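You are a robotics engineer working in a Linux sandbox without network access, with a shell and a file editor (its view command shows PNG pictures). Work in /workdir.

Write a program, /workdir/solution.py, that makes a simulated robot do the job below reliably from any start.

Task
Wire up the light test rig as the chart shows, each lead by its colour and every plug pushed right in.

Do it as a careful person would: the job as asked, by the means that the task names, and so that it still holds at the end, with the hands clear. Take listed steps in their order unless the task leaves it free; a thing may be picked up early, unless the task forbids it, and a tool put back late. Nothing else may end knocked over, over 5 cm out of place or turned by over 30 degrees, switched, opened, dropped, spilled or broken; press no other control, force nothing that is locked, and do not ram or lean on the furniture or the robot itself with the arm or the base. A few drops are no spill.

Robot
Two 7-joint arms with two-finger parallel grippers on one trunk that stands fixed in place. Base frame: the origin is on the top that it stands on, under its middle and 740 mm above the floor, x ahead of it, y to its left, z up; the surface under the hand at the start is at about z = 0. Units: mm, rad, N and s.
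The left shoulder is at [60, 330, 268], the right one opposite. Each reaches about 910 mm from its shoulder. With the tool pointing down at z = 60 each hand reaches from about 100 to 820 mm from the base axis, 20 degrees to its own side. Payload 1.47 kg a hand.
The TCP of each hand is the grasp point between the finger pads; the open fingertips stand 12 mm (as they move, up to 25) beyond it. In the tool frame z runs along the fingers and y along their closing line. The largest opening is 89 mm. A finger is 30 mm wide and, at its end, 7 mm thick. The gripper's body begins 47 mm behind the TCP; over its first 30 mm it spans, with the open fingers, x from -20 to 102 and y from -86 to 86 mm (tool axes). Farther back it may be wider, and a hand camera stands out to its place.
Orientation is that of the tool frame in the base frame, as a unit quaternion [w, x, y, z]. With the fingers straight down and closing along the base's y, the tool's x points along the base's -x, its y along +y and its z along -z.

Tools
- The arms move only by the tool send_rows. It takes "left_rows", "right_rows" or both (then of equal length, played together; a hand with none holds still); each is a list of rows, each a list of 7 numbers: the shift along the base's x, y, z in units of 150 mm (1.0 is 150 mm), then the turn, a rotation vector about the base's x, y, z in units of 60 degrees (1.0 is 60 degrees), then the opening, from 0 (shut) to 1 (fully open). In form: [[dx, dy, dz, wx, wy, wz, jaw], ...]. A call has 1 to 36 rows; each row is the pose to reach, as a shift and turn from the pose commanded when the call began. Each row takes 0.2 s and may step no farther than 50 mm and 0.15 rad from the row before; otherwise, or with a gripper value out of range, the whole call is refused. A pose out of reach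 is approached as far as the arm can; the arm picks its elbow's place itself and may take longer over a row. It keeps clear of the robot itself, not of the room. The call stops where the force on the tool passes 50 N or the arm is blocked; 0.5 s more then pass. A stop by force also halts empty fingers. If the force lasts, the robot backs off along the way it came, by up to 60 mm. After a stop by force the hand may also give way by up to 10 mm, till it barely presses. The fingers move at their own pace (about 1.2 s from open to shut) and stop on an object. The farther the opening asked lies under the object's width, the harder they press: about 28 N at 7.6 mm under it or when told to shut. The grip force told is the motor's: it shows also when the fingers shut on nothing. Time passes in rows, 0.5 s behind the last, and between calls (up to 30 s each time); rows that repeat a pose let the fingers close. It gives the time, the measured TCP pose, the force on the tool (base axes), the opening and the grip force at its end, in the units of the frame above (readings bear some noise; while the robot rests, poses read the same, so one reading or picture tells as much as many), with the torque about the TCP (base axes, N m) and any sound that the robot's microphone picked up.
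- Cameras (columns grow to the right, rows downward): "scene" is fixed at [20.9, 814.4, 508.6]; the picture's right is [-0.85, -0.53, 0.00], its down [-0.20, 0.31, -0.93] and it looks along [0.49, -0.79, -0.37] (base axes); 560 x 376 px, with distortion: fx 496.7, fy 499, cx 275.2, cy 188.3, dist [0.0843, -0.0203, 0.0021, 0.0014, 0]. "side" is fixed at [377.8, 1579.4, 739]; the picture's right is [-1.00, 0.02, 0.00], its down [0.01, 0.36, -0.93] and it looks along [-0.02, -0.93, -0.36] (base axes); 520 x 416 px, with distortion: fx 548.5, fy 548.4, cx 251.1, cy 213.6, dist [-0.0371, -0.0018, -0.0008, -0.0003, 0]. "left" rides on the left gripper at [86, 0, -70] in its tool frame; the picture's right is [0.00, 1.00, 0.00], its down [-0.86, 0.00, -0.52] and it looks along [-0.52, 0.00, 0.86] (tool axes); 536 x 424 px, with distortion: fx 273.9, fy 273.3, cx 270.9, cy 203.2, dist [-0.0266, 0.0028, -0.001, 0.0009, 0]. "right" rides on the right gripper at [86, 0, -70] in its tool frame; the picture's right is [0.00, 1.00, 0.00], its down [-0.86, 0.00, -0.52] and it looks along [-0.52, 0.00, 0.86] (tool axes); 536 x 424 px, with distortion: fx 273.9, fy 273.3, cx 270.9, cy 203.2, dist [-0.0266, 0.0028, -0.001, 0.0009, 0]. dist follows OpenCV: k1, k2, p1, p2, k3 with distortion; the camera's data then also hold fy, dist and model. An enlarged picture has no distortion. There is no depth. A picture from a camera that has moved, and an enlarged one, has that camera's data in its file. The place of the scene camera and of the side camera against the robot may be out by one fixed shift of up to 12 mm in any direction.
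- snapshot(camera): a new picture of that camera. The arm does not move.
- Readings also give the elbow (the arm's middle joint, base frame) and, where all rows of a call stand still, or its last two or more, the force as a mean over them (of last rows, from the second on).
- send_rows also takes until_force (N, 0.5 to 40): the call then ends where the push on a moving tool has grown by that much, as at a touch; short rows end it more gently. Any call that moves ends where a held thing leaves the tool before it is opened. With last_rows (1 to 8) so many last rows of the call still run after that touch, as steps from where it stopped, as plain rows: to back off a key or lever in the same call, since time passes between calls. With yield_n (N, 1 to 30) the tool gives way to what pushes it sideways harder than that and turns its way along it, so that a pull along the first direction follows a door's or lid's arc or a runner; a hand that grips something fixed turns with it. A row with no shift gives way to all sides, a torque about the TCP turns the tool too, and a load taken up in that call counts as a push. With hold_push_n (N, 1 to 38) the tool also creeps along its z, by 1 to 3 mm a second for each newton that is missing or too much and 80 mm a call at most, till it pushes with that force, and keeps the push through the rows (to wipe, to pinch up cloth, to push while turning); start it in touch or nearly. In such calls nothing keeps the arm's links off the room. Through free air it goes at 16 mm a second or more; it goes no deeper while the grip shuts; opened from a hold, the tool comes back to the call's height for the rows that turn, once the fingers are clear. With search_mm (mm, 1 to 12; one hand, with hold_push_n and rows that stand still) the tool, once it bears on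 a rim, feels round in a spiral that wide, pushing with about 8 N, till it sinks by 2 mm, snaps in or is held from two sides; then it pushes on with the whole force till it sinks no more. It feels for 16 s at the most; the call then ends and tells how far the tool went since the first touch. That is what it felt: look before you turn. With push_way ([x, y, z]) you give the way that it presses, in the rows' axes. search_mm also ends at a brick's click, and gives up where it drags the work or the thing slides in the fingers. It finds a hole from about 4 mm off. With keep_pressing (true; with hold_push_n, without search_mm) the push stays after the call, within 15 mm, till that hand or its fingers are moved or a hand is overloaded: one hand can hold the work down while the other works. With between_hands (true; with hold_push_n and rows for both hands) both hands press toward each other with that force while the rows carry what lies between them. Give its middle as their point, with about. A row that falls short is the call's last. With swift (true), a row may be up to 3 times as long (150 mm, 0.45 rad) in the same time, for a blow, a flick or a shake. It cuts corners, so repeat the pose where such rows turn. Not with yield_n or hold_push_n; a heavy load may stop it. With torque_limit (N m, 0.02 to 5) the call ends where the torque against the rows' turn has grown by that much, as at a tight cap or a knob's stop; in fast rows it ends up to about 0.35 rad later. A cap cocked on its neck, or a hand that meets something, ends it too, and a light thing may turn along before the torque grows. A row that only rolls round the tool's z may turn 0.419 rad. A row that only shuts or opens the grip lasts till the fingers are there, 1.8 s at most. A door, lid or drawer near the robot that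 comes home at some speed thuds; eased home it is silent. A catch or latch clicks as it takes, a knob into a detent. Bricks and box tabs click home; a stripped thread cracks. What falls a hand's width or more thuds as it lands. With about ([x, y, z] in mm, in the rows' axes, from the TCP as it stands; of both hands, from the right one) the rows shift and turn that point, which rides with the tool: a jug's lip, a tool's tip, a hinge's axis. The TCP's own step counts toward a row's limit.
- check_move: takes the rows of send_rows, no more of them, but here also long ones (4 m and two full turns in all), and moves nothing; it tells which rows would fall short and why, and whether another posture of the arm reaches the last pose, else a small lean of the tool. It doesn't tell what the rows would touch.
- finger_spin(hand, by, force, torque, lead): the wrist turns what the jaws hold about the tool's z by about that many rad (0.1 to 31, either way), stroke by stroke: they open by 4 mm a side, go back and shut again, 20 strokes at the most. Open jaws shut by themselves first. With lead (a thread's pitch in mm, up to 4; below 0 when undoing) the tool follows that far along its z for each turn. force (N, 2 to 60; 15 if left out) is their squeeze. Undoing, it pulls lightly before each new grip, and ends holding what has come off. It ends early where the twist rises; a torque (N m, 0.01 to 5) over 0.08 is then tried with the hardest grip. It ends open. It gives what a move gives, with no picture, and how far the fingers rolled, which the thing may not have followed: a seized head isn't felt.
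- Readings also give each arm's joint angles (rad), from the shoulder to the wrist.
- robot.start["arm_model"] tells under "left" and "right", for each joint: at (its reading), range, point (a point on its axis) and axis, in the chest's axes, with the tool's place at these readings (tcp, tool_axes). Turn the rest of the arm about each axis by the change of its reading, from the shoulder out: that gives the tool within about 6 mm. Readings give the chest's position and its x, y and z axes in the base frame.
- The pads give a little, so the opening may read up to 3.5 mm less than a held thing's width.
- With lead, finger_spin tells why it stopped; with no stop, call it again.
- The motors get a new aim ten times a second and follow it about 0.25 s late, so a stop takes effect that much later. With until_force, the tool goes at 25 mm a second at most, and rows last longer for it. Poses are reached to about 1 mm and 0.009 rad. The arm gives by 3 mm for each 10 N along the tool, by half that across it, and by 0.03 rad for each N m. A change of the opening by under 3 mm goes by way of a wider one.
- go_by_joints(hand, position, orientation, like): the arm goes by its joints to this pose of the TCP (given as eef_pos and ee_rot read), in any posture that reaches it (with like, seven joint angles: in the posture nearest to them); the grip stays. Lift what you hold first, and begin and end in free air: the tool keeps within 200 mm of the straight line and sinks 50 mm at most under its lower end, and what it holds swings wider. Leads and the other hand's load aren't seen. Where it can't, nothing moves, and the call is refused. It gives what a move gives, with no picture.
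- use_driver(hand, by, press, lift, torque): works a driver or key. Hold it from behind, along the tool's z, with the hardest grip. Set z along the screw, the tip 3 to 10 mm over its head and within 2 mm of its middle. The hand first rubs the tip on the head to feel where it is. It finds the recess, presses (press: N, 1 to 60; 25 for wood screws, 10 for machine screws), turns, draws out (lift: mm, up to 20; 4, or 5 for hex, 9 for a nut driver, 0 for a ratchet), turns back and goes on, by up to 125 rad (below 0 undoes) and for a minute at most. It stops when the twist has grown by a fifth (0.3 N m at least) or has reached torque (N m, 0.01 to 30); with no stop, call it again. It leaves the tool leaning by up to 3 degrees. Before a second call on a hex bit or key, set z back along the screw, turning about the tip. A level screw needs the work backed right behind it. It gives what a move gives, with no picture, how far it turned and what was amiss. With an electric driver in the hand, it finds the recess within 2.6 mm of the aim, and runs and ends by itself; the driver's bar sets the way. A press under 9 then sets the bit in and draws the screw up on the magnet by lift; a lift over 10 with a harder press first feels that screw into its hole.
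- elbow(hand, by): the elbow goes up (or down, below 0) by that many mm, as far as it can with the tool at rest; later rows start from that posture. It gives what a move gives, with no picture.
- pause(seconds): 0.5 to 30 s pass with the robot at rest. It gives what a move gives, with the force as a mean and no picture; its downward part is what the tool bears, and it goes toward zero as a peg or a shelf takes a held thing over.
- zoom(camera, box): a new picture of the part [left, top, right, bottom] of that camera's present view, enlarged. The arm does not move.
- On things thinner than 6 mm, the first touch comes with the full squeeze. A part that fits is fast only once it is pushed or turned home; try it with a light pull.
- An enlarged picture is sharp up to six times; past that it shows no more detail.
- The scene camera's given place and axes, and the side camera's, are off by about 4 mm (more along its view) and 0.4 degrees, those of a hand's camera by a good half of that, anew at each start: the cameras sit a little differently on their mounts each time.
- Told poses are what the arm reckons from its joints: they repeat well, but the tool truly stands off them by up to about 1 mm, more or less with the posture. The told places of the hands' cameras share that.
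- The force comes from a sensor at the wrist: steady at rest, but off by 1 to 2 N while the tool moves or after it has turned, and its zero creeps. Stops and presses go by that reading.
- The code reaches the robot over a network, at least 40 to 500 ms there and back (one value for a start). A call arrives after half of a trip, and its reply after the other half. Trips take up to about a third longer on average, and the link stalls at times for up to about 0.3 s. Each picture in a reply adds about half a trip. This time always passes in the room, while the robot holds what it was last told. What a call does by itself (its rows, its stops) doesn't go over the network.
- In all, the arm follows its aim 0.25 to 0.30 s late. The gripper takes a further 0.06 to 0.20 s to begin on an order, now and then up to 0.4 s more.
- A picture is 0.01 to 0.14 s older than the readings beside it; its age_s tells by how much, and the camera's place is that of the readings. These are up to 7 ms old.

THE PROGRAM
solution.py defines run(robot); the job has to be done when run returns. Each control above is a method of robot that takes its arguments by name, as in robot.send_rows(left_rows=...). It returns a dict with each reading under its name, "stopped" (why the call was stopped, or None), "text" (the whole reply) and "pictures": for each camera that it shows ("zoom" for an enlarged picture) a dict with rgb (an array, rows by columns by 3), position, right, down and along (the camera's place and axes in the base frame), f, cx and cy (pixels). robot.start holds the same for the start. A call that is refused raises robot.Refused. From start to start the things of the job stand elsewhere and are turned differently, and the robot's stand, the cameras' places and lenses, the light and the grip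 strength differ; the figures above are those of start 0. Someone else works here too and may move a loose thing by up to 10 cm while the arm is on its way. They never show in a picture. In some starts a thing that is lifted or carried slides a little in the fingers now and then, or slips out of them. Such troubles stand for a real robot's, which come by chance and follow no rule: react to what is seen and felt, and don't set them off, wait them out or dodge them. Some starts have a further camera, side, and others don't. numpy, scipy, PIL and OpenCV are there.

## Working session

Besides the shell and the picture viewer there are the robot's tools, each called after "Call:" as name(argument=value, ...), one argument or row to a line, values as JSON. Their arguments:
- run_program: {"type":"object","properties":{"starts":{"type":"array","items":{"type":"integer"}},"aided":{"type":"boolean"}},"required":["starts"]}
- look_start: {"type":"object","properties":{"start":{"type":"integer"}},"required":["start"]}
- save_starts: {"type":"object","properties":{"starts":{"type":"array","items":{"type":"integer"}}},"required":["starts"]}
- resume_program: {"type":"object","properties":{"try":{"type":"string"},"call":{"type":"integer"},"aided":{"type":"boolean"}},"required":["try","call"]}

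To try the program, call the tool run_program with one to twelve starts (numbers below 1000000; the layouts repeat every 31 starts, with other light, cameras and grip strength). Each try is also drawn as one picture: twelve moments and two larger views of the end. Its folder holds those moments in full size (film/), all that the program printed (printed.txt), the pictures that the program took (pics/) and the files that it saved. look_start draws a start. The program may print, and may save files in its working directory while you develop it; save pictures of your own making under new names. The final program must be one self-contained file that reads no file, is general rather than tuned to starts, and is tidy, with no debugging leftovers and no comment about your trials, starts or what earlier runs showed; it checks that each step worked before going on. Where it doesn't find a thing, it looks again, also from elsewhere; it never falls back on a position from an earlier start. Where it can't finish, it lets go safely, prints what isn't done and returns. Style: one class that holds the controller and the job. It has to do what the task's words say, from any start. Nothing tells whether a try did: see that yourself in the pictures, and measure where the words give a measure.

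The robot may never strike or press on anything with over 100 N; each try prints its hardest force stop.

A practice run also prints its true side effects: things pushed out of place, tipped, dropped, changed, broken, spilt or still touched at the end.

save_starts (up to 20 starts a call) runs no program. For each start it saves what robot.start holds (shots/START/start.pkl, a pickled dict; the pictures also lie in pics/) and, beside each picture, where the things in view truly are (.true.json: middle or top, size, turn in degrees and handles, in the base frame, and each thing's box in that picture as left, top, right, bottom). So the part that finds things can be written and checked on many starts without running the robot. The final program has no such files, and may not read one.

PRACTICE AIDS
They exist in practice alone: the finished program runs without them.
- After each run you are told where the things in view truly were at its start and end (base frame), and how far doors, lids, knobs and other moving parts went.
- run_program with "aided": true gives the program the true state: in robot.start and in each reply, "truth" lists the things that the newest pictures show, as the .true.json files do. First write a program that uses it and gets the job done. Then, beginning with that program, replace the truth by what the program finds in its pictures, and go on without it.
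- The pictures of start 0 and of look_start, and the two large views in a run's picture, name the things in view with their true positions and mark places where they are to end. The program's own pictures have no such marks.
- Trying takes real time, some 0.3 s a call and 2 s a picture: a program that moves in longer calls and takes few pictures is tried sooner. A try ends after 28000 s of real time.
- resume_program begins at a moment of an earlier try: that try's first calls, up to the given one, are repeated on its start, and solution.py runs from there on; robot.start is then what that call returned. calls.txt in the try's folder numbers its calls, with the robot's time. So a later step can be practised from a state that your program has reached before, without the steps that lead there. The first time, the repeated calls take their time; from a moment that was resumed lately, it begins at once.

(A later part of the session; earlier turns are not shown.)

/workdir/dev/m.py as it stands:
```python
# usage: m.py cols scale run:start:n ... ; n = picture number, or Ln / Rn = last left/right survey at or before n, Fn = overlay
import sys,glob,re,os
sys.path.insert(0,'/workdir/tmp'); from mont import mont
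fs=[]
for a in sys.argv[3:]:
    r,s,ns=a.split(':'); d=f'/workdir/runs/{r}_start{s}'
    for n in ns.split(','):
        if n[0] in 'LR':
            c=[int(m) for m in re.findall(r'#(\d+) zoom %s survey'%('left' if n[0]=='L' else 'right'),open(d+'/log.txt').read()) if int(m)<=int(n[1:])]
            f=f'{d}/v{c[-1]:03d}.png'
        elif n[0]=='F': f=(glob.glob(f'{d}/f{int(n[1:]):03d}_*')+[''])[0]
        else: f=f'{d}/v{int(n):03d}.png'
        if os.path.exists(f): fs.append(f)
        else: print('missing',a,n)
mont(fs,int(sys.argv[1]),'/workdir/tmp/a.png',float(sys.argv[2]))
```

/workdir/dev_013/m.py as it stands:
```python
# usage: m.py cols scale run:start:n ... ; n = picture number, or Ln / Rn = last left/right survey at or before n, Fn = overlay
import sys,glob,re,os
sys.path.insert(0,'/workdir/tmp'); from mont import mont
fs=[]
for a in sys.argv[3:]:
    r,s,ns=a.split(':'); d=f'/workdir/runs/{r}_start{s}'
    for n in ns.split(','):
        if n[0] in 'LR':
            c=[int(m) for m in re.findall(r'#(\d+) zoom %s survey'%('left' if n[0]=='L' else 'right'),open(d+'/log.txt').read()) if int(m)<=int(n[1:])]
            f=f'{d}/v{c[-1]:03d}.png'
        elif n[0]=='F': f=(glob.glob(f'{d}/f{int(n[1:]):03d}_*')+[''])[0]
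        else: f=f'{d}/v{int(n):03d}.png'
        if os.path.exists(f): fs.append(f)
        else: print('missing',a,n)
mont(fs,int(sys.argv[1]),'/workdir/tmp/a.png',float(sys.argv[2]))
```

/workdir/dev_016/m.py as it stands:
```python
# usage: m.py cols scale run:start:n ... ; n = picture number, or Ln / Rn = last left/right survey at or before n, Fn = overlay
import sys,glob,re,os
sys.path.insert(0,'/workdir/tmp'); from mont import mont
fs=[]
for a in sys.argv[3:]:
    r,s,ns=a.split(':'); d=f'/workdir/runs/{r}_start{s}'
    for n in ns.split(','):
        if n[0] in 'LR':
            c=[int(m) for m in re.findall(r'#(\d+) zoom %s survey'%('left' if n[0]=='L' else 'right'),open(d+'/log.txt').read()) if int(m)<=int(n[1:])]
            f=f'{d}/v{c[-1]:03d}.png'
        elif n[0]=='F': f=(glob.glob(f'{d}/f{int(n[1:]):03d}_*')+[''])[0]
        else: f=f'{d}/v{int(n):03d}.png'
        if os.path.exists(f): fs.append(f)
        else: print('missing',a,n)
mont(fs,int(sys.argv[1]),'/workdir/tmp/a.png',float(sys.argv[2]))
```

Call:
run_program(
  starts=[0,1,2,3,4,7,9,11,12,13,14,15],
  aided=true,
)

```text
start 0: the program ran to its end; ended at 520 s after 274 calls; force stops 0; side effects: none; picture: runs/018_start0/film.png
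truly, at the start (base frame, mm): red lead middle [250.0, -282.0, 3.0]; red plug middle [225.0, -178.0, 7.0], turned 2.0 degrees; red plug middle [265.0, -176.0, 7.0], turned 3.0 degrees; yellow lead middle [316.0, 85.0, 3.0]; yellow plug middle [315.0, -22.0, 7.0], turned 10.0 degrees; yellow plug middle [354.0, -15.0, 7.0], turned -160.0 degrees; blue lead middle [378.0, -256.0, 3.0]; blue plug middle [363.0, -148.0, 7.0], turned 179.0 degrees; blue plug middle [403.0, -150.0, 7.0], turned -3.0 degrees; black lead middle [188.0, 113.0, 2.0]; black plug middle [229.0, -51.0, 7.0], turned 21.0 degrees; black plug middle [266.0, -36.0, 7.0], turned 21.0 degrees
truly, at the end (base frame, mm): red lead middle [343.0, 236.0, 23.0]; red plug middle [441.0, 310.0, 42.0], turned -86.0 degrees; red plug middle [441.0, 160.0, 42.0], turned 90.0 degrees; yellow lead middle [345.0, 20.0, 22.0]; yellow plug middle [441.0, -60.0, 42.0], turned -89.0 degrees; yellow plug middle [441.0, 100.0, 42.0], turned -98.0 degrees; blue lead middle [349.0, -236.0, 21.0]; blue plug middle [443.0, -290.0, 42.0], turned -88.0 degrees; blue plug middle [443.0, -180.0, 42.0], turned 85.0 degrees; black lead middle [315.0, -156.0, 17.0]; black plug middle [443.0, -350.0, 42.0], turned 94.0 degrees; black plug middle [443.0, 40.0, 42.0], turned 92.0 degrees
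Setback: something is in the fingers' way beside the black plug.
Setback: something is in the fingers' way beside the black plug.

start 1: the program ran to its end; ended at 507 s after 292 calls; force stops 0; side effects: none; picture: runs/018_start1/film.png
truly, at the start (base frame, mm): red lead middle [191.0, -207.0, 3.0]; red plug middle [210.0, -102.0, 7.0], turned -22.0 degrees; red plug middle [248.0, -116.0, 7.0], turned -21.0 degrees; yellow lead middle [413.0, 216.0, 3.0]; yellow plug middle [359.0, 126.0, 7.0], turned -25.0 degrees; yellow plug middle [395.0, 109.0, 7.0], turned -24.0 degrees; blue lead middle [301.0, -199.0, 3.0]; blue plug middle [345.0, -99.0, 7.0], turned 147.0 degrees; blue plug middle [378.0, -122.0, 7.0], turned -35.0 degrees; black lead middle [275.0, 208.0, 2.0]; black plug middle [306.0, 42.0, 7.0], turned 17.0 degrees; black plug middle [344.0, 54.0, 7.0], turned 17.0 degrees; cartridge fuse middle [373.0, 454.0, 19.0], turned -90.0 degrees; cartridge fuse middle [328.0, 454.0, 19.0], turned -90.0 degrees; red link plug middle [275.0, 458.0, 26.0], turned -90.0 degrees; red link plug middle [225.0, 458.0, 26.0], turned -90.0 degrees
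truly, at the end (base frame, mm): red lead middle [346.0, 221.0, 24.0]; red plug middle [441.0, 310.0, 42.0], turned -116.0 degrees; red plug middle [441.0, 160.0, 42.0], turned -90.0 degrees; yellow lead middle [358.0, 20.0, 27.0]; yellow plug middle [441.0, 100.0, 42.0], turned -81.0 degrees; yellow plug middle [441.0, -60.0, 43.0], turned 85.0 degrees; blue lead middle [340.0, -235.0, 22.0]; blue plug middle [443.0, -180.0, 42.0], turned -92.0 degrees; blue plug middle [443.0, -290.0, 42.0], turned -82.0 degrees; black lead middle [315.0, -156.0, 19.0]; black plug middle [443.0, -350.0, 42.0], turned 91.0 degrees; black plug middle [443.0, 40.0, 42.0], turned 89.0 degrees

start 2: the program ran to its end; ended at 399 s after 231 calls; force stops 0; side effects: none; picture: runs/018_start2/film.png
truly, at the start (base frame, mm): red lead middle [168.0, -135.0, 3.0]; red plug middle [134.0, -34.0, 7.0], turned -172.0 degrees; red plug middle [174.0, -28.0, 7.0], turned 8.0 degrees; yellow lead middle [353.0, 198.0, 3.0]; yellow plug middle [327.0, 94.0, 7.0], turned -4.0 degrees; yellow plug middle [367.0, 92.0, 7.0], turned -174.0 degrees; blue lead middle [351.0, -186.0, 3.0]; blue plug middle [369.0, -78.0, 7.0], turned 162.0 degrees; blue plug middle [406.0, -92.0, 7.0], turned -20.0 degrees; black lead middle [237.0, 49.0, 2.0]; black plug middle [212.0, -117.0, 7.0], turned -2.0 degrees; black plug middle [252.0, -119.0, 7.0], turned -2.0 degrees; cartridge fuse middle [373.0, 404.0, 19.0], turned -90.0 degrees; cartridge fuse middle [328.0, 404.0, 19.0], turned -90.0 degrees; red link plug middle [275.0, 408.0, 26.0], turned -90.0 degrees
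truly, at the end (base frame, mm): red lead middle [343.0, 188.0, 24.0]; red plug middle [441.0, 260.0, 42.0], turned 92.0 degrees; red plug middle [441.0, 111.0, 42.0], turned 93.0 degrees; yellow lead middle [345.0, -30.0, 23.0]; yellow plug middle [441.0, -110.0, 42.0], turned 72.0 degrees; yellow plug middle [441.0, 50.0, 42.0], turned 85.0 degrees; blue lead middle [342.0, -281.0, 22.0]; blue plug middle [443.0, -340.0, 42.0], turned -87.0 degrees; blue plug middle [443.0, -230.0, 42.0], turned -90.0 degrees; black lead middle [316.0, -207.0, 17.0]; black plug middle [443.0, -400.0, 42.0], turned 91.0 degrees; black plug middle [443.0, -10.0, 42.0], turned 82.0 degrees

start 3: the program ran to its end; ended at 917 s after 441 calls; force stops 0; side effects: none; picture: runs/018_start3/film.png
truly, at the start (base frame, mm): red lead middle [262.0, -234.0, 3.0]; red plug middle [208.0, -141.0, 7.0], turned 18.0 degrees; red plug middle [246.0, -128.0, 7.0], turned 19.0 degrees; yellow lead middle [383.0, 87.0, 3.0]; yellow plug middle [376.0, -20.0, 7.0], turned 7.0 degrees; yellow plug middle [415.0, -15.0, 7.0], turned -163.0 degrees; blue lead middle [385.0, -260.0, 3.0]; blue plug middle [312.0, -178.0, 7.0], turned -147.0 degrees; blue plug middle [347.0, -158.0, 7.0], turned 31.0 degrees; black lead middle [224.0, 249.0, 2.0]; black plug middle [261.0, 96.0, 7.0], turned 15.0 degrees; black plug middle [300.0, 106.0, 7.0], turned 15.0 degrees
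truly, at the end (base frame, mm): red lead middle [343.0, 186.0, 23.0]; red plug middle [441.0, 260.0, 42.0], turned -81.0 degrees; red plug middle [441.0, 110.0, 43.0], turned 95.0 degrees; yellow lead middle [345.0, -30.0, 22.0]; yellow plug middle [441.0, -110.0, 42.0], turned -74.0 degrees; yellow plug middle [441.0, 50.0, 42.0], turned 85.0 degrees; blue lead middle [366.0, -296.0, 32.0]; blue plug middle [443.0, -230.0, 42.0], turned -90.0 degrees; blue plug middle [443.0, -340.0, 42.0], turned 94.0 degrees; black lead middle [322.0, -216.0, 19.0]; black plug middle [443.0, -400.0, 42.0], turned 91.0 degrees; black plug middle [443.0, -10.0, 42.0], turned 86.0 degrees
Setback: something is in the fingers' way beside the black lead.
Setback: something is in the fingers' way beside the black lead.
Setback: something is in the fingers' way beside the black plug.
Setback: something is in the fingers' way beside the black plug.
Setback: something is in the fingers' way beside the black plug.
Setback: something is in the fingers' way beside the black plug.
Setback: something is in the fingers' way beside the black plug.
Setback: the black plug is not where it was seen.
Setback: something is in the fingers' way beside the black plug.
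Setback: something is in the fingers' way beside the black plug.
Setback: something is in the fingers' way beside the black plug.
Setback: the fingers did not close on the black lead alone.
Setback: something is in the fingers' way beside the black lead.
Setback: the fingers did not close on the black lead alone.
Setback: the black plug is not where it was seen.
Setback: the fingers did not close on the black plug alone.
Setback: something is in the fingers' way beside the black plug.
Setback: something is in the fingers' way beside the black lead.
Setback: something is in the fingers' way beside the black plug.
Setback: something is in the fingers' way beside the black plug.

start 4: the program ran to its end; ended at 529 s after 289 calls; force stops 0; side effects: none; picture: runs/018_start4/film.png
truly, at the start (base frame, mm): red lead middle [354.0, -122.0, 3.0]; red plug middle [336.0, -36.0, 7.0], turned -149.0 degrees; red plug middle [370.0, -16.0, 7.0], turned 31.0 degrees; yellow lead middle [377.0, 187.0, 3.0]; yellow plug middle [312.0, 102.0, 7.0], turned -27.0 degrees; yellow plug middle [347.0, 84.0, 7.0], turned 163.0 degrees; blue lead middle [417.0, -208.0, 3.0]; blue plug middle [378.0, -113.0, 7.0], turned -156.0 degrees; blue plug middle [414.0, -96.0, 7.0], turned 24.0 degrees; black lead middle [207.0, 115.0, 2.0]; black plug middle [246.0, -49.0, 7.0], turned 20.0 degrees; black plug middle [283.0, -36.0, 7.0], turned 20.0 degrees; cartridge fuse middle [373.0, 454.0, 19.0], turned -90.0 degrees; cartridge fuse middle [328.0, 454.0, 19.0], turned -90.0 degrees; red link plug middle [275.0, 458.0, 26.0], turned -90.0 degrees
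truly, at the end (base frame, mm): red lead middle [350.0, 253.0, 22.0]; red plug middle [441.0, 310.0, 42.0], turned -88.0 degrees; red plug middle [441.0, 160.0, 42.0], turned -95.0 degrees; yellow lead middle [345.0, 23.0, 21.0]; yellow plug middle [441.0, -60.0, 42.0], turned -90.0 degrees; yellow plug middle [441.0, 100.0, 42.0], turned -97.0 degrees; blue lead middle [350.0, -237.0, 24.0]; blue plug middle [443.0, -290.0, 42.0], turned 86.0 degrees; blue plug middle [443.0, -180.0, 42.0], turned 89.0 degrees; black lead middle [314.0, -161.0, 17.0]; black plug middle [443.0, -350.0, 42.0], turned 93.0 degrees; black plug middle [443.0, 40.0, 42.0], turned 93.0 degrees
Setback: something is in the fingers' way beside the red plug.
Setback: something is in the fingers' way beside the red plug.

start 7: the program ran to its end; ended at 481 s after 263 calls; force stops 0; side effects: none; picture: runs/018_start7/film.png
truly, at the start (base frame, mm): red lead middle [181.0, -155.0, 3.0]; red plug middle [175.0, -48.0, 7.0], turned -8.0 degrees; red plug middle [215.0, -54.0, 7.0], turned -8.0 degrees; yellow lead middle [418.0, 285.0, 3.0]; yellow plug middle [382.0, 190.0, 7.0], turned -20.0 degrees; yellow plug middle [420.0, 176.0, 7.0], turned -10.0 degrees; blue lead middle [417.0, -199.0, 3.0]; blue plug middle [378.0, -100.0, 7.0], turned -163.0 degrees; blue plug middle [416.0, -88.0, 7.0], turned 17.0 degrees; black lead middle [310.0, 146.0, 2.0]; black plug middle [315.0, -22.0, 7.0], turned 9.0 degrees; black plug middle [354.0, -16.0, 7.0], turned 8.0 degrees; red link plug middle [275.0, 458.0, 26.0], turned -90.0 degrees; cartridge fuse middle [328.0, 454.0, 19.0], turned -90.0 degrees; cartridge fuse middle [373.0, 454.0, 19.0], turned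 -90.0 degrees; red link plug middle [225.0, 458.0, 26.0], turned -90.0 degrees
truly, at the end (base frame, mm): red lead middle [343.0, 236.0, 24.0]; red plug middle [441.0, 310.0, 42.0], turned -95.0 degrees; red plug middle [441.0, 160.0, 43.0], turned 96.0 degrees; yellow lead middle [359.0, 20.0, 27.0]; yellow plug middle [441.0, 100.0, 43.0], turned 67.0 degrees; yellow plug middle [441.0, -60.0, 42.0], turned 83.0 degrees; blue lead middle [350.0, -235.0, 24.0]; blue plug middle [443.0, -290.0, 42.0], turned 92.0 degrees; blue plug middle [443.0, -180.0, 42.0], turned 90.0 degrees; black lead middle [314.0, -159.0, 20.0]; black plug middle [443.0, -350.0, 42.0], turned 90.0 degrees; black plug middle [443.0, 40.0, 42.0], turned 84.0 degrees

start 9: the program ran to its end; ended at 474 s after 249 calls; force stops 0; side effects: none; picture: runs/018_start9/film.png
truly, at the start (base frame, mm): red lead middle [222.0, -44.0, 3.0]; red plug middle [154.0, 39.0, 7.0], turned -151.0 degrees; red plug middle [189.0, 58.0, 7.0], turned 29.0 degrees; yellow lead middle [416.0, 122.0, 3.0]; yellow plug middle [380.0, 22.0, 7.0], turned -9.0 degrees; yellow plug middle [419.0, 16.0, 7.0], turned -179.0 degrees; blue lead middle [316.0, -143.0, 3.0]; blue plug middle [271.0, -44.0, 7.0], turned -165.0 degrees; blue plug middle [309.0, -34.0, 7.0], turned 13.0 degrees; black lead middle [338.0, 216.0, 2.0]; black plug middle [283.0, 57.0, 7.0], turned -12.0 degrees; black plug middle [322.0, 49.0, 7.0], turned -13.0 degrees
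truly, at the end (base frame, mm): red lead middle [343.0, 286.0, 24.0]; red plug middle [441.0, 360.0, 42.0], turned 91.0 degrees; red plug middle [441.0, 210.0, 42.0], turned 96.0 degrees; yellow lead middle [372.0, 68.0, 37.0]; yellow plug middle [441.0, 150.0, 42.0], turned -164.0 degrees; yellow plug middle [441.0, -10.0, 42.0], turned 90.0 degrees; blue lead middle [340.0, -185.0, 22.0]; blue plug middle [443.0, -130.0, 42.0], turned -90.0 degrees; blue plug middle [443.0, -240.0, 42.0], turned 79.0 degrees; black lead middle [398.0, -92.0, 33.0]; black plug middle [443.0, 90.0, 42.0], turned -89.0 degrees; black plug middle [443.0, -300.0, 42.0], turned 91.0 degrees
Setback: something is in the fingers' way beside the black lead.

start 11: the program ran to its end; ended at 979 s after 488 calls; force stops 0; side effects: none; picture: runs/018_start11/film.png
truly, at the start (base frame, mm): red lead middle [225.0, -292.0, 3.0]; red plug middle [214.0, -185.0, 7.0], turned -6.0 degrees; red plug middle [254.0, -189.0, 7.0], turned -5.0 degrees; yellow lead middle [333.0, 135.0, 4.0]; yellow plug middle [350.0, 26.0, 7.0], turned -161.0 degrees; yellow plug middle [386.0, 47.0, 7.0], turned -159.0 degrees; blue lead middle [387.0, -284.0, 3.0]; blue plug middle [374.0, -176.0, 7.0], turned 178.0 degrees; blue plug middle [414.0, -179.0, 7.0], turned -4.0 degrees; black lead middle [289.0, 147.0, 3.0]; black plug middle [190.0, 11.0, 7.0], turned -30.0 degrees; black plug middle [227.0, -9.0, 7.0], turned -29.0 degrees; cartridge fuse middle [374.0, 404.0, 19.0], turned -90.0 degrees; cartridge fuse middle [329.0, 404.0, 19.0], turned -90.0 degrees; red link plug middle [275.0, 408.0, 26.0], turned -90.0 degrees; red link plug middle [225.0, 408.0, 26.0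], turned -90.0 degrees
truly, at the end (base frame, mm): red lead middle [343.0, 186.0, 23.0]; red plug middle [441.0, 260.0, 42.0], turned 89.0 degrees; red plug middle [441.0, 110.0, 43.0], turned 97.0 degrees; yellow lead middle [345.0, -29.0, 28.0]; yellow plug middle [440.0, -110.0, 43.0], turned -76.0 degrees; yellow plug middle [441.0, 50.0, 42.0], turned 90.0 degrees; blue lead middle [348.0, -284.0, 26.0]; blue plug middle [443.0, -340.0, 42.0], turned 90.0 degrees; blue plug middle [443.0, -230.0, 42.0], turned 91.0 degrees; black lead middle [226.0, -63.0, 26.0]; black plug middle [443.0, -10.0, 42.0], turned 89.0 degrees; black plug middle [254.0, -95.0, 11.0], turned -35.0 degrees
Setback: the black plug is not where it was seen.
Setback: something is in the fingers' way beside the black lead.
Setback: something is in the fingers' way beside the black lead.
Setback: something is in the fingers' way beside the black plug.
Setback: something is in the fingers' way beside the black plug.
Setback: the black plug is not where it was seen.
Setback: something is in the fingers' way beside the black lead.
Setback: something is in the fingers' way beside the black lead.
Setback: something is in the fingers' way beside the black lead.
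Setback: something is in the fingers' way beside the black lead.
Not done: the black plug is not in socket 10 from the left.

start 12: the program ran to its end; ended at 830 s after 396 calls; force stops 0; side effects: none; picture: runs/018_start12/film.png
truly, at the start (base frame, mm): red lead middle [327.0, -111.0, 3.0]; red plug middle [302.0, -7.0, 7.0], turned 2.0 degrees; red plug middle [342.0, -5.0, 7.0], turned 3.0 degrees; yellow lead middle [341.0, 198.0, 3.0]; yellow plug middle [388.0, 102.0, 7.0], turned 37.0 degrees; yellow plug middle [420.0, 126.0, 7.0], turned -133.0 degrees; blue lead middle [421.0, -227.0, 3.0]; blue plug middle [400.0, -123.0, 7.0], turned -172.0 degrees; blue plug middle [440.0, -118.0, 7.0], turned 8.0 degrees; black lead middle [247.0, 273.0, 2.0]; black plug middle [182.0, 117.0, 7.0], turned -16.0 degrees; black plug middle [220.0, 106.0, 7.0], turned -16.0 degrees; cartridge fuse middle [373.0, 454.0, 19.0], turned -90.0 degrees; cartridge fuse middle [328.0, 454.0, 19.0], turned -90.0 degrees; red link plug middle [275.0, 458.0, 26.0], turned -90.0 degrees
truly, at the end (base frame, mm): red lead middle [343.0, 237.0, 23.0]; red plug middle [441.0, 310.0, 42.0], turned 89.0 degrees; red plug middle [441.0, 160.0, 42.0], turned 90.0 degrees; yellow lead middle [375.0, 10.0, 35.0]; yellow plug middle [441.0, 100.0, 42.0], turned 90.0 degrees; yellow plug middle [441.0, -60.0, 42.0], turned -91.0 degrees; blue lead middle [350.0, -239.0, 21.0]; blue plug middle [443.0, -290.0, 42.0], turned 85.0 degrees; blue plug middle [443.0, -180.0, 42.0], turned 89.0 degrees; black lead middle [316.0, -155.0, 19.0]; black plug middle [443.0, -350.0, 42.0], turned 97.0 degrees; black plug middle [443.0, 40.0, 42.0], turned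 84.0 degrees
Setback: something is in the fingers' way beside the yellow lead.
Setback: something is in the fingers' way beside the yellow lead.

start 13: the program ran to its end; ended at 409 s after 241 calls; force stops 0; side effects: none; picture: runs/018_start13/film.png
truly, at the start (base frame, mm): red lead middle [273.0, -309.0, 3.0]; red plug middle [195.0, -235.0, 7.0], turned 35.0 degrees; red plug middle [228.0, -212.0, 7.0], turned 36.0 degrees; yellow lead middle [307.0, 49.0, 3.0]; yellow plug middle [295.0, -57.0, 7.0], turned 5.0 degrees; yellow plug middle [335.0, -54.0, 7.0], turned -165.0 degrees; blue lead middle [374.0, -281.0, 5.0]; blue plug middle [328.0, -192.0, 7.0], turned -149.0 degrees; blue plug middle [362.0, -171.0, 7.0], turned -148.0 degrees; black lead middle [241.0, 31.0, 2.0]; black plug middle [227.0, -137.0, 7.0], turned 2.0 degrees; black plug middle [267.0, -136.0, 7.0], turned 2.0 degrees; cartridge fuse middle [323.0, 404.0, 19.0], turned -90.0 degrees; cartridge fuse middle [278.0, 404.0, 19.0], turned -90.0 degrees
truly, at the end (base frame, mm): red lead middle [293.0, 187.0, 24.0]; red plug middle [391.0, 260.0, 42.0], turned -88.0 degrees; red plug middle [390.0, 110.0, 43.0], turned 92.0 degrees; yellow lead middle [295.0, -30.0, 23.0]; yellow plug middle [391.0, -110.0, 42.0], turned 58.0 degrees; yellow plug middle [391.0, 50.0, 42.0], turned 88.0 degrees; blue lead middle [303.0, -295.0, 21.0]; blue plug middle [393.0, -340.0, 42.0], turned 87.0 degrees; blue plug middle [393.0, -230.0, 42.0], turned 93.0 degrees; black lead middle [265.0, -205.0, 18.0]; black plug middle [393.0, -400.0, 42.0], turned -105.0 degrees; black plug middle [393.0, -10.0, 42.0], turned 77.0 degrees

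start 14: the program ran to its end; ended at 493 s after 277 calls; force stops 0; side effects: none; picture: runs/018_start14/film.png
truly, at the start (base frame, mm): red lead middle [126.0, -55.0, 3.0]; red plug middle [168.0, 44.0, 7.0], turned -35.0 degrees; red plug middle [201.0, 21.0, 7.0], turned -34.0 degrees; yellow lead middle [367.0, 236.0, 3.0]; yellow plug middle [360.0, 131.0, 7.0], turned 6.0 degrees; yellow plug middle [400.0, 133.0, 7.0], turned -179.0 degrees; blue lead middle [422.0, -135.0, 3.0]; blue plug middle [397.0, -37.0, 7.0], turned -159.0 degrees; blue plug middle [434.0, -23.0, 7.0], turned 21.0 degrees; black lead middle [340.0, 331.0, 3.0]; black plug middle [247.0, 188.0, 7.0], turned -27.0 degrees; black plug middle [283.0, 176.0, 7.0], turned 162.0 degrees; cartridge fuse middle [373.0, 554.0, 19.0], turned -90.0 degrees; cartridge fuse middle [328.0, 554.0, 19.0], turned -90.0 degrees; red link plug middle [275.0, 558.0, 26.0], turned -90.0 degrees; red link plug middle [225.0, 558.0, 26.0], turned -90.0 degrees
truly, at the end (base frame, mm): red lead middle [345.0, 343.0, 22.0]; red plug middle [441.0, 410.0, 42.0], turned 84.0 degrees; red plug middle [441.0, 260.0, 42.0], turned 95.0 degrees; yellow lead middle [356.0, 114.0, 27.0]; yellow plug middle [441.0, 200.0, 42.0], turned 64.0 degrees; yellow plug middle [441.0, 40.0, 42.0], turned 90.0 degrees; blue lead middle [351.0, -136.0, 22.0]; blue plug middle [443.0, -190.0, 42.0], turned 89.0 degrees; blue plug middle [443.0, -80.0, 42.0], turned 90.0 degrees; black lead middle [316.0, -55.0, 17.0]; black plug middle [443.0, -250.0, 42.0], turned 91.0 degrees; black plug middle [443.0, 140.0, 42.0], turned 94.0 degrees

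start 15: the program ran to its end; ended at 458 s after 261 calls; force stops 0; side effects: none; picture: runs/018_start15/film.png
truly, at the start (base frame, mm): red lead middle [100.0, -179.0, 3.0]; red plug middle [93.0, -73.0, 7.0], turned -8.0 degrees; red plug middle [133.0, -77.0, 7.0], turned -7.0 degrees; yellow lead middle [284.0, 110.0, 3.0]; yellow plug middle [255.0, 7.0, 7.0], turned -5.0 degrees; yellow plug middle [295.0, 4.0, 7.0], turned 177.0 degrees; blue lead middle [273.0, -281.0, 3.0]; blue plug middle [273.0, -172.0, 7.0], turned 171.0 degrees; blue plug middle [313.0, -179.0, 7.0], turned -11.0 degrees; black lead middle [206.0, 77.0, 2.0]; black plug middle [197.0, -60.0, 7.0], turned -39.0 degrees; black plug middle [229.0, -85.0, 7.0], turned -38.0 degrees; cartridge fuse middle [273.0, 454.0, 19.0], turned -90.0 degrees; cartridge fuse middle [228.0, 454.0, 19.0], turned -90.0 degrees; cartridge fuse middle [273.0, 526.0, 19.0], turned -90.0 degrees
truly, at the end (base frame, mm): red lead middle [243.0, 236.0, 23.0]; red plug middle [341.0, 310.0, 42.0], turned 87.0 degrees; red plug middle [341.0, 160.0, 42.0], turned 89.0 degrees; yellow lead middle [246.0, 22.0, 22.0]; yellow plug middle [341.0, -60.0, 42.0], turned -87.0 degrees; yellow plug middle [341.0, 100.0, 42.0], turned 92.0 degrees; blue lead middle [250.0, -236.0, 22.0]; blue plug middle [343.0, -290.0, 42.0], turned 66.0 degrees; blue plug middle [343.0, -180.0, 42.0], turned -86.0 degrees; black lead middle [218.0, -166.0, 17.0]; black plug middle [343.0, -350.0, 42.0], turned 97.0 degrees; black plug middle [343.0, 40.0, 42.0], turned 87.0 degrees
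Setback: something is in the fingers' way beside the yellow plug.
```

```bash
cd /workdir; mkdir -p dev_018 && cp dev/*.py dev_018/; python3 dev/sum.py 018 3 11 | sed "s/SETBACK something is in the fingers' way beside the/WAY/; s/SETBACK the//" | grep -E "black|==" | cut -c1-110 | awk 'NR<14 || (NR>30 && NR<52)'; python3 dev/sum.py 018 | awk '/^==/{printf "\n%s ",$2} /^#/{printf "%s%s%s ", substr($2,1,1), substr($4,1,3), (/hoist/?"H":"")}'
```

```text
== 018_start3
#139 clear right black [281 109 6] [263 150 4 -60 0 0] (46 -7) 0 #142 WAY black lead
#151 clear left black [281 109 6] [263 151 4 119 0 0] (46 -186) 0 #154 WAY black lead
#163 plan right black [281 109 6] [278 115 10 -70 2 0] 10 27 z- #166 WAY black plug
#175 plan right black [281 109 6] [278 115 10 -70 2 0] 10 27 z- #178 WAY black plug
#185 plan right black [225 205 6] [221 210 8 -50 3 -5] 10 50 z- #188 WAY black plug
#195 plan right black [225 205 6] [221 210 8 -50 3 -5] 10 50 z- #198 WAY black plug
#205 clear left black [281 109 6] [278 115 10 110 2 0] (7 180) 0 z- #208 WAY black plug
#212 clear right black [225 205 6] [235 192 7 -50 6 0] (-16 0) 0 #215  black plug is not where it was seen
#219 clear right black [281 109 6] [283 103 10 -70 2 0] (-6 0) 0 z- #222 WAY black plug
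#228 clear right black [225 205 6] [221 210 7 130 6 0] (7 180) 0 z- #231 WAY black plug
#237 clear left black [281 109 6] [283 103 10 110 2 0] (-6 180) 0 z- #240 WAY black plug
#249 clear right black [281 109 6] [217 216 4 -54 0 0] (125 -5) 0 #255  fingers did not close on the black lea
#315 clear left black [279 -134 6] [302 -122 4 -113 0 0] (56 -40) 0 #318 WAY black lead
#322 clear left black [279 -134 6] [302 -122 4 65 0 0] (56 -218) 0 #327 WAY black lead
#331 plan right black [275 -129 6] [276 -122 10 -100 2 0] 5 21 z- #334 WAY black plug
#338 plan right black [275 -131 6] [276 -124 10 -100 2 0] 5 21 z- #341 WAY black plug
#345 clear left black [275 -128 6] [276 -121 10 80 2 0] (7 180) 0 #348  black plug is not where it was seen
#354 clear right black [275 -128 6] [258 -165 4 1 0 0] (130 64) 0 #357 WAY black lead
#364 clear left black [275 -129 6] [260 -165 4 -174 0 0] (121 -117) 0 #369 WAY black lead
#373 clear left black [275 -128 6] [299 -130 4 56 0 0] (74 116) 0 #376 WAY black lead
#380 clear left black [275 -128 6] [299 -130 4 -123 0 0] (74 -63) 0 #383 WAY black lead
#387 clear right black [275 -128 6] [248 -165 4 -11 0 0] (137 65) 0 <pop, thud#398>
#403 plan left black [281 -69 6] [279 -76 7 80 6 0] 5 19 z7.5 S63 H61/-0.5 PT13.5(0.4 1.1) 1T0.4 3T-0. 4T-0. 5

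018_start0 pred pred pyel pyel pbluH pblu pbla pbla pbla cbla pbla 
018_start1 pblu pblu pyel cyel pyel pred cred pred pbla cbla pbla 
018_start2 pbluH pblu pyel pyel pred pred pbla pbla 
018_start3 pred pred pblu pblu pyelH pyel cbla cbla pbla pbla pbla pbla cbla cbla cbla cbla cbla cbla cbla cbla cbla cbla pbla cbla cbla pbla pbla pbla pbla 
018_start4 pred pred pred cred pred pbluH pblu pyel pyel pbla cbla pbla 
018_start7 pbluH pblu pyelH pyel pred pred pbla cbla pbla 
018_start9 pred pred pblu pblu pyelH pyel cbla pbla pbla 
018_start11 pred pred pyel cyel pyel cyel cyel cyel pyel pbluH pblu pbla cbla pbla pbla cbla cbla cbla pbla pbla cbla cbla cbla cbla cbla cbla pbla 
018_start12 pred pred pbluH pblu pyelH cyel cyel cyel cyel pyel pbla pbla pyel 
018_start13 pred pred pyel pyel pbluH pblu pbla pbla 
018_start14 pred cred pred pyelH cyel pyel pbluH pblu pbla pbla 
018_start15 pred pred pyel cyel cyel pyel pbluH pblu pbla pbla 
```

```bash
cd /workdir && python3 dev/sum.py 018 11 12 | sed "s/SETBACK something is in the fingers' way beside the/WAY/; s/SETBACK the//; s/ z7.5//" | grep -E "black|==|yellow" | cut -c1-100; python3 dev/m.py 4 0.72 018:3:L139,142,166,188,R315,318,334,R387
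```

```text
== 018_start11
#62 plan right yellow [350 25 6] [347 31 7 -70 6 0] 6 17 S78 H76/-0.4 PT10.3(0.5 1.0)
#84 clear left yellow [437 -0 6] [388 45 4 -17 0 0] (67 -26) 0
#101 plan left yellow [365 25 6] [360 19 7 50 6 0] 4 15 S84 H59/-1.7 PF5.1(-0.4 3.9) H64/14.3
#126 clear left yellow [426 -89 6] [397 -52 4 -52 0 0] (46 1) 0
#143 clear left yellow [414 -86 6] [382 -52 4 -47 0 0] (47 0) 0
#160 clear left yellow [374 -71 6] [369 -65 8 130 3 -5] (7 180) 0 z8.6
#177 plan left yellow [324 -107 6] [318 -102 7 -35 6 0] 4 13 S83 H68/2.9 PT6.2(0.18 2.5)
#235 plan right black [192 8 6] [196 14 7 -120 6 0] 10 24 S68 H68/-0.8 PT16.0(0.5 0.9)
#252 clear right black [320 -72 6] [321 -78 7 -80 6 0] (-6 0) 0
#266 plan left black [305 -95 6] [299 -90 7 -40 6 0] 5 13 S65 H53/4.8 PF6.9(1.0 3.9) H55/3.9 PF9.6(-
#292 plan left black [321 -18 6] [320 -25 10 85 2 0] 5 19 #295  black plug is not where it was seen
#299 clear left black [318 -81 6] [324 -119 4 71 0 0] (137 26) 0
#315 clear left black [279 -134 6] [302 -122 4 -113 0 0] (56 -40) 0 #318 WAY black lead
#322 clear left black [279 -134 6] [302 -122 4 65 0 0] (56 -218) 0 #327 WAY black lead
#331 plan right black [275 -129 6] [276 -122 10 -100 2 0] 5 21 z- #334 WAY black plug
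#338 plan right black [275 -131 6] [276 -124 10 -100 2 0] 5 21 z- #341 WAY black plug
#345 clear left black [275 -128 6] [276 -121 10 80 2 0] (7 180) 0 #348  black plug is not where it w
#354 clear right black [275 -128 6] [258 -165 4 1 0 0] (130 64) 0 #357 WAY black lead
#364 clear left black [275 -129 6] [260 -165 4 -174 0 0] (121 -117) 0 #369 WAY black lead
#373 clear left black [275 -128 6] [299 -130 4 56 0 0] (74 116) 0 #376 WAY black lead
#380 clear left black [275 -128 6] [299 -130 4 -123 0 0] (74 -63) 0 #383 WAY black lead
#387 clear right black [275 -128 6] [248 -165 4 -11 0 0] (137 65) 0 <pop, thud#398>
#403 plan left black [281 -69 6] [279 -76 7 80 6 0] 5 19 S63 H61/-0.5 PT13.5(0.4 1.1) 1T0.4 3T-0. 4T
== 018_start12
#107 plan right yellow [389 98 6] [384 104 7 -55 6 0] 4 15 #113 hoist [420.5 122.5 6.9] [334.3 45.1 
#129 clear left yellow [432 52 6] [336 70 4 -165 0 0] (100 -205) 45 #134 WAY yellow lead
#140 clear left yellow [432 52 6] [330 69 4 19 0 0] (106 -29) -45 <pop#147>
#156 clear left yellow [429 46 6] [332 63 4 -167 0 0] (102 -203) 45 #161 WAY yellow lead
#167 clear left yellow [429 46 6] [330 88 4 -25 0 0] (109 1) 90
#181 plan left yellow [348 110 6] [349 103 7 100 6 0] 6 21 S77 H72/-0.2 PT11.1(0.7 1.0)
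#199 plan right black [182 115 6] [183 121 7 -105 6 0] 10 22 S71 H58/-0.3 PT16.0(0.3 0.7)
#216 plan left black [255 100 6] [254 93 7 80 6 0] 5 19 S65 H69/0.3 PT16.0(0.06 0.8) 1T0.4 3T-0. 4F0
#306 plan left yellow [365 65 6] [363 58 7 75 6 0] 4 18 S85 H69/-0.2 PT11.0(0.4 0.8) 1T0.0 3T-0. 4T0
missing 018:3:L139,142,166,188,R315,318,334,R387 318
missing 018:3:L139,142,166,188,R315,318,334,R387 334
```

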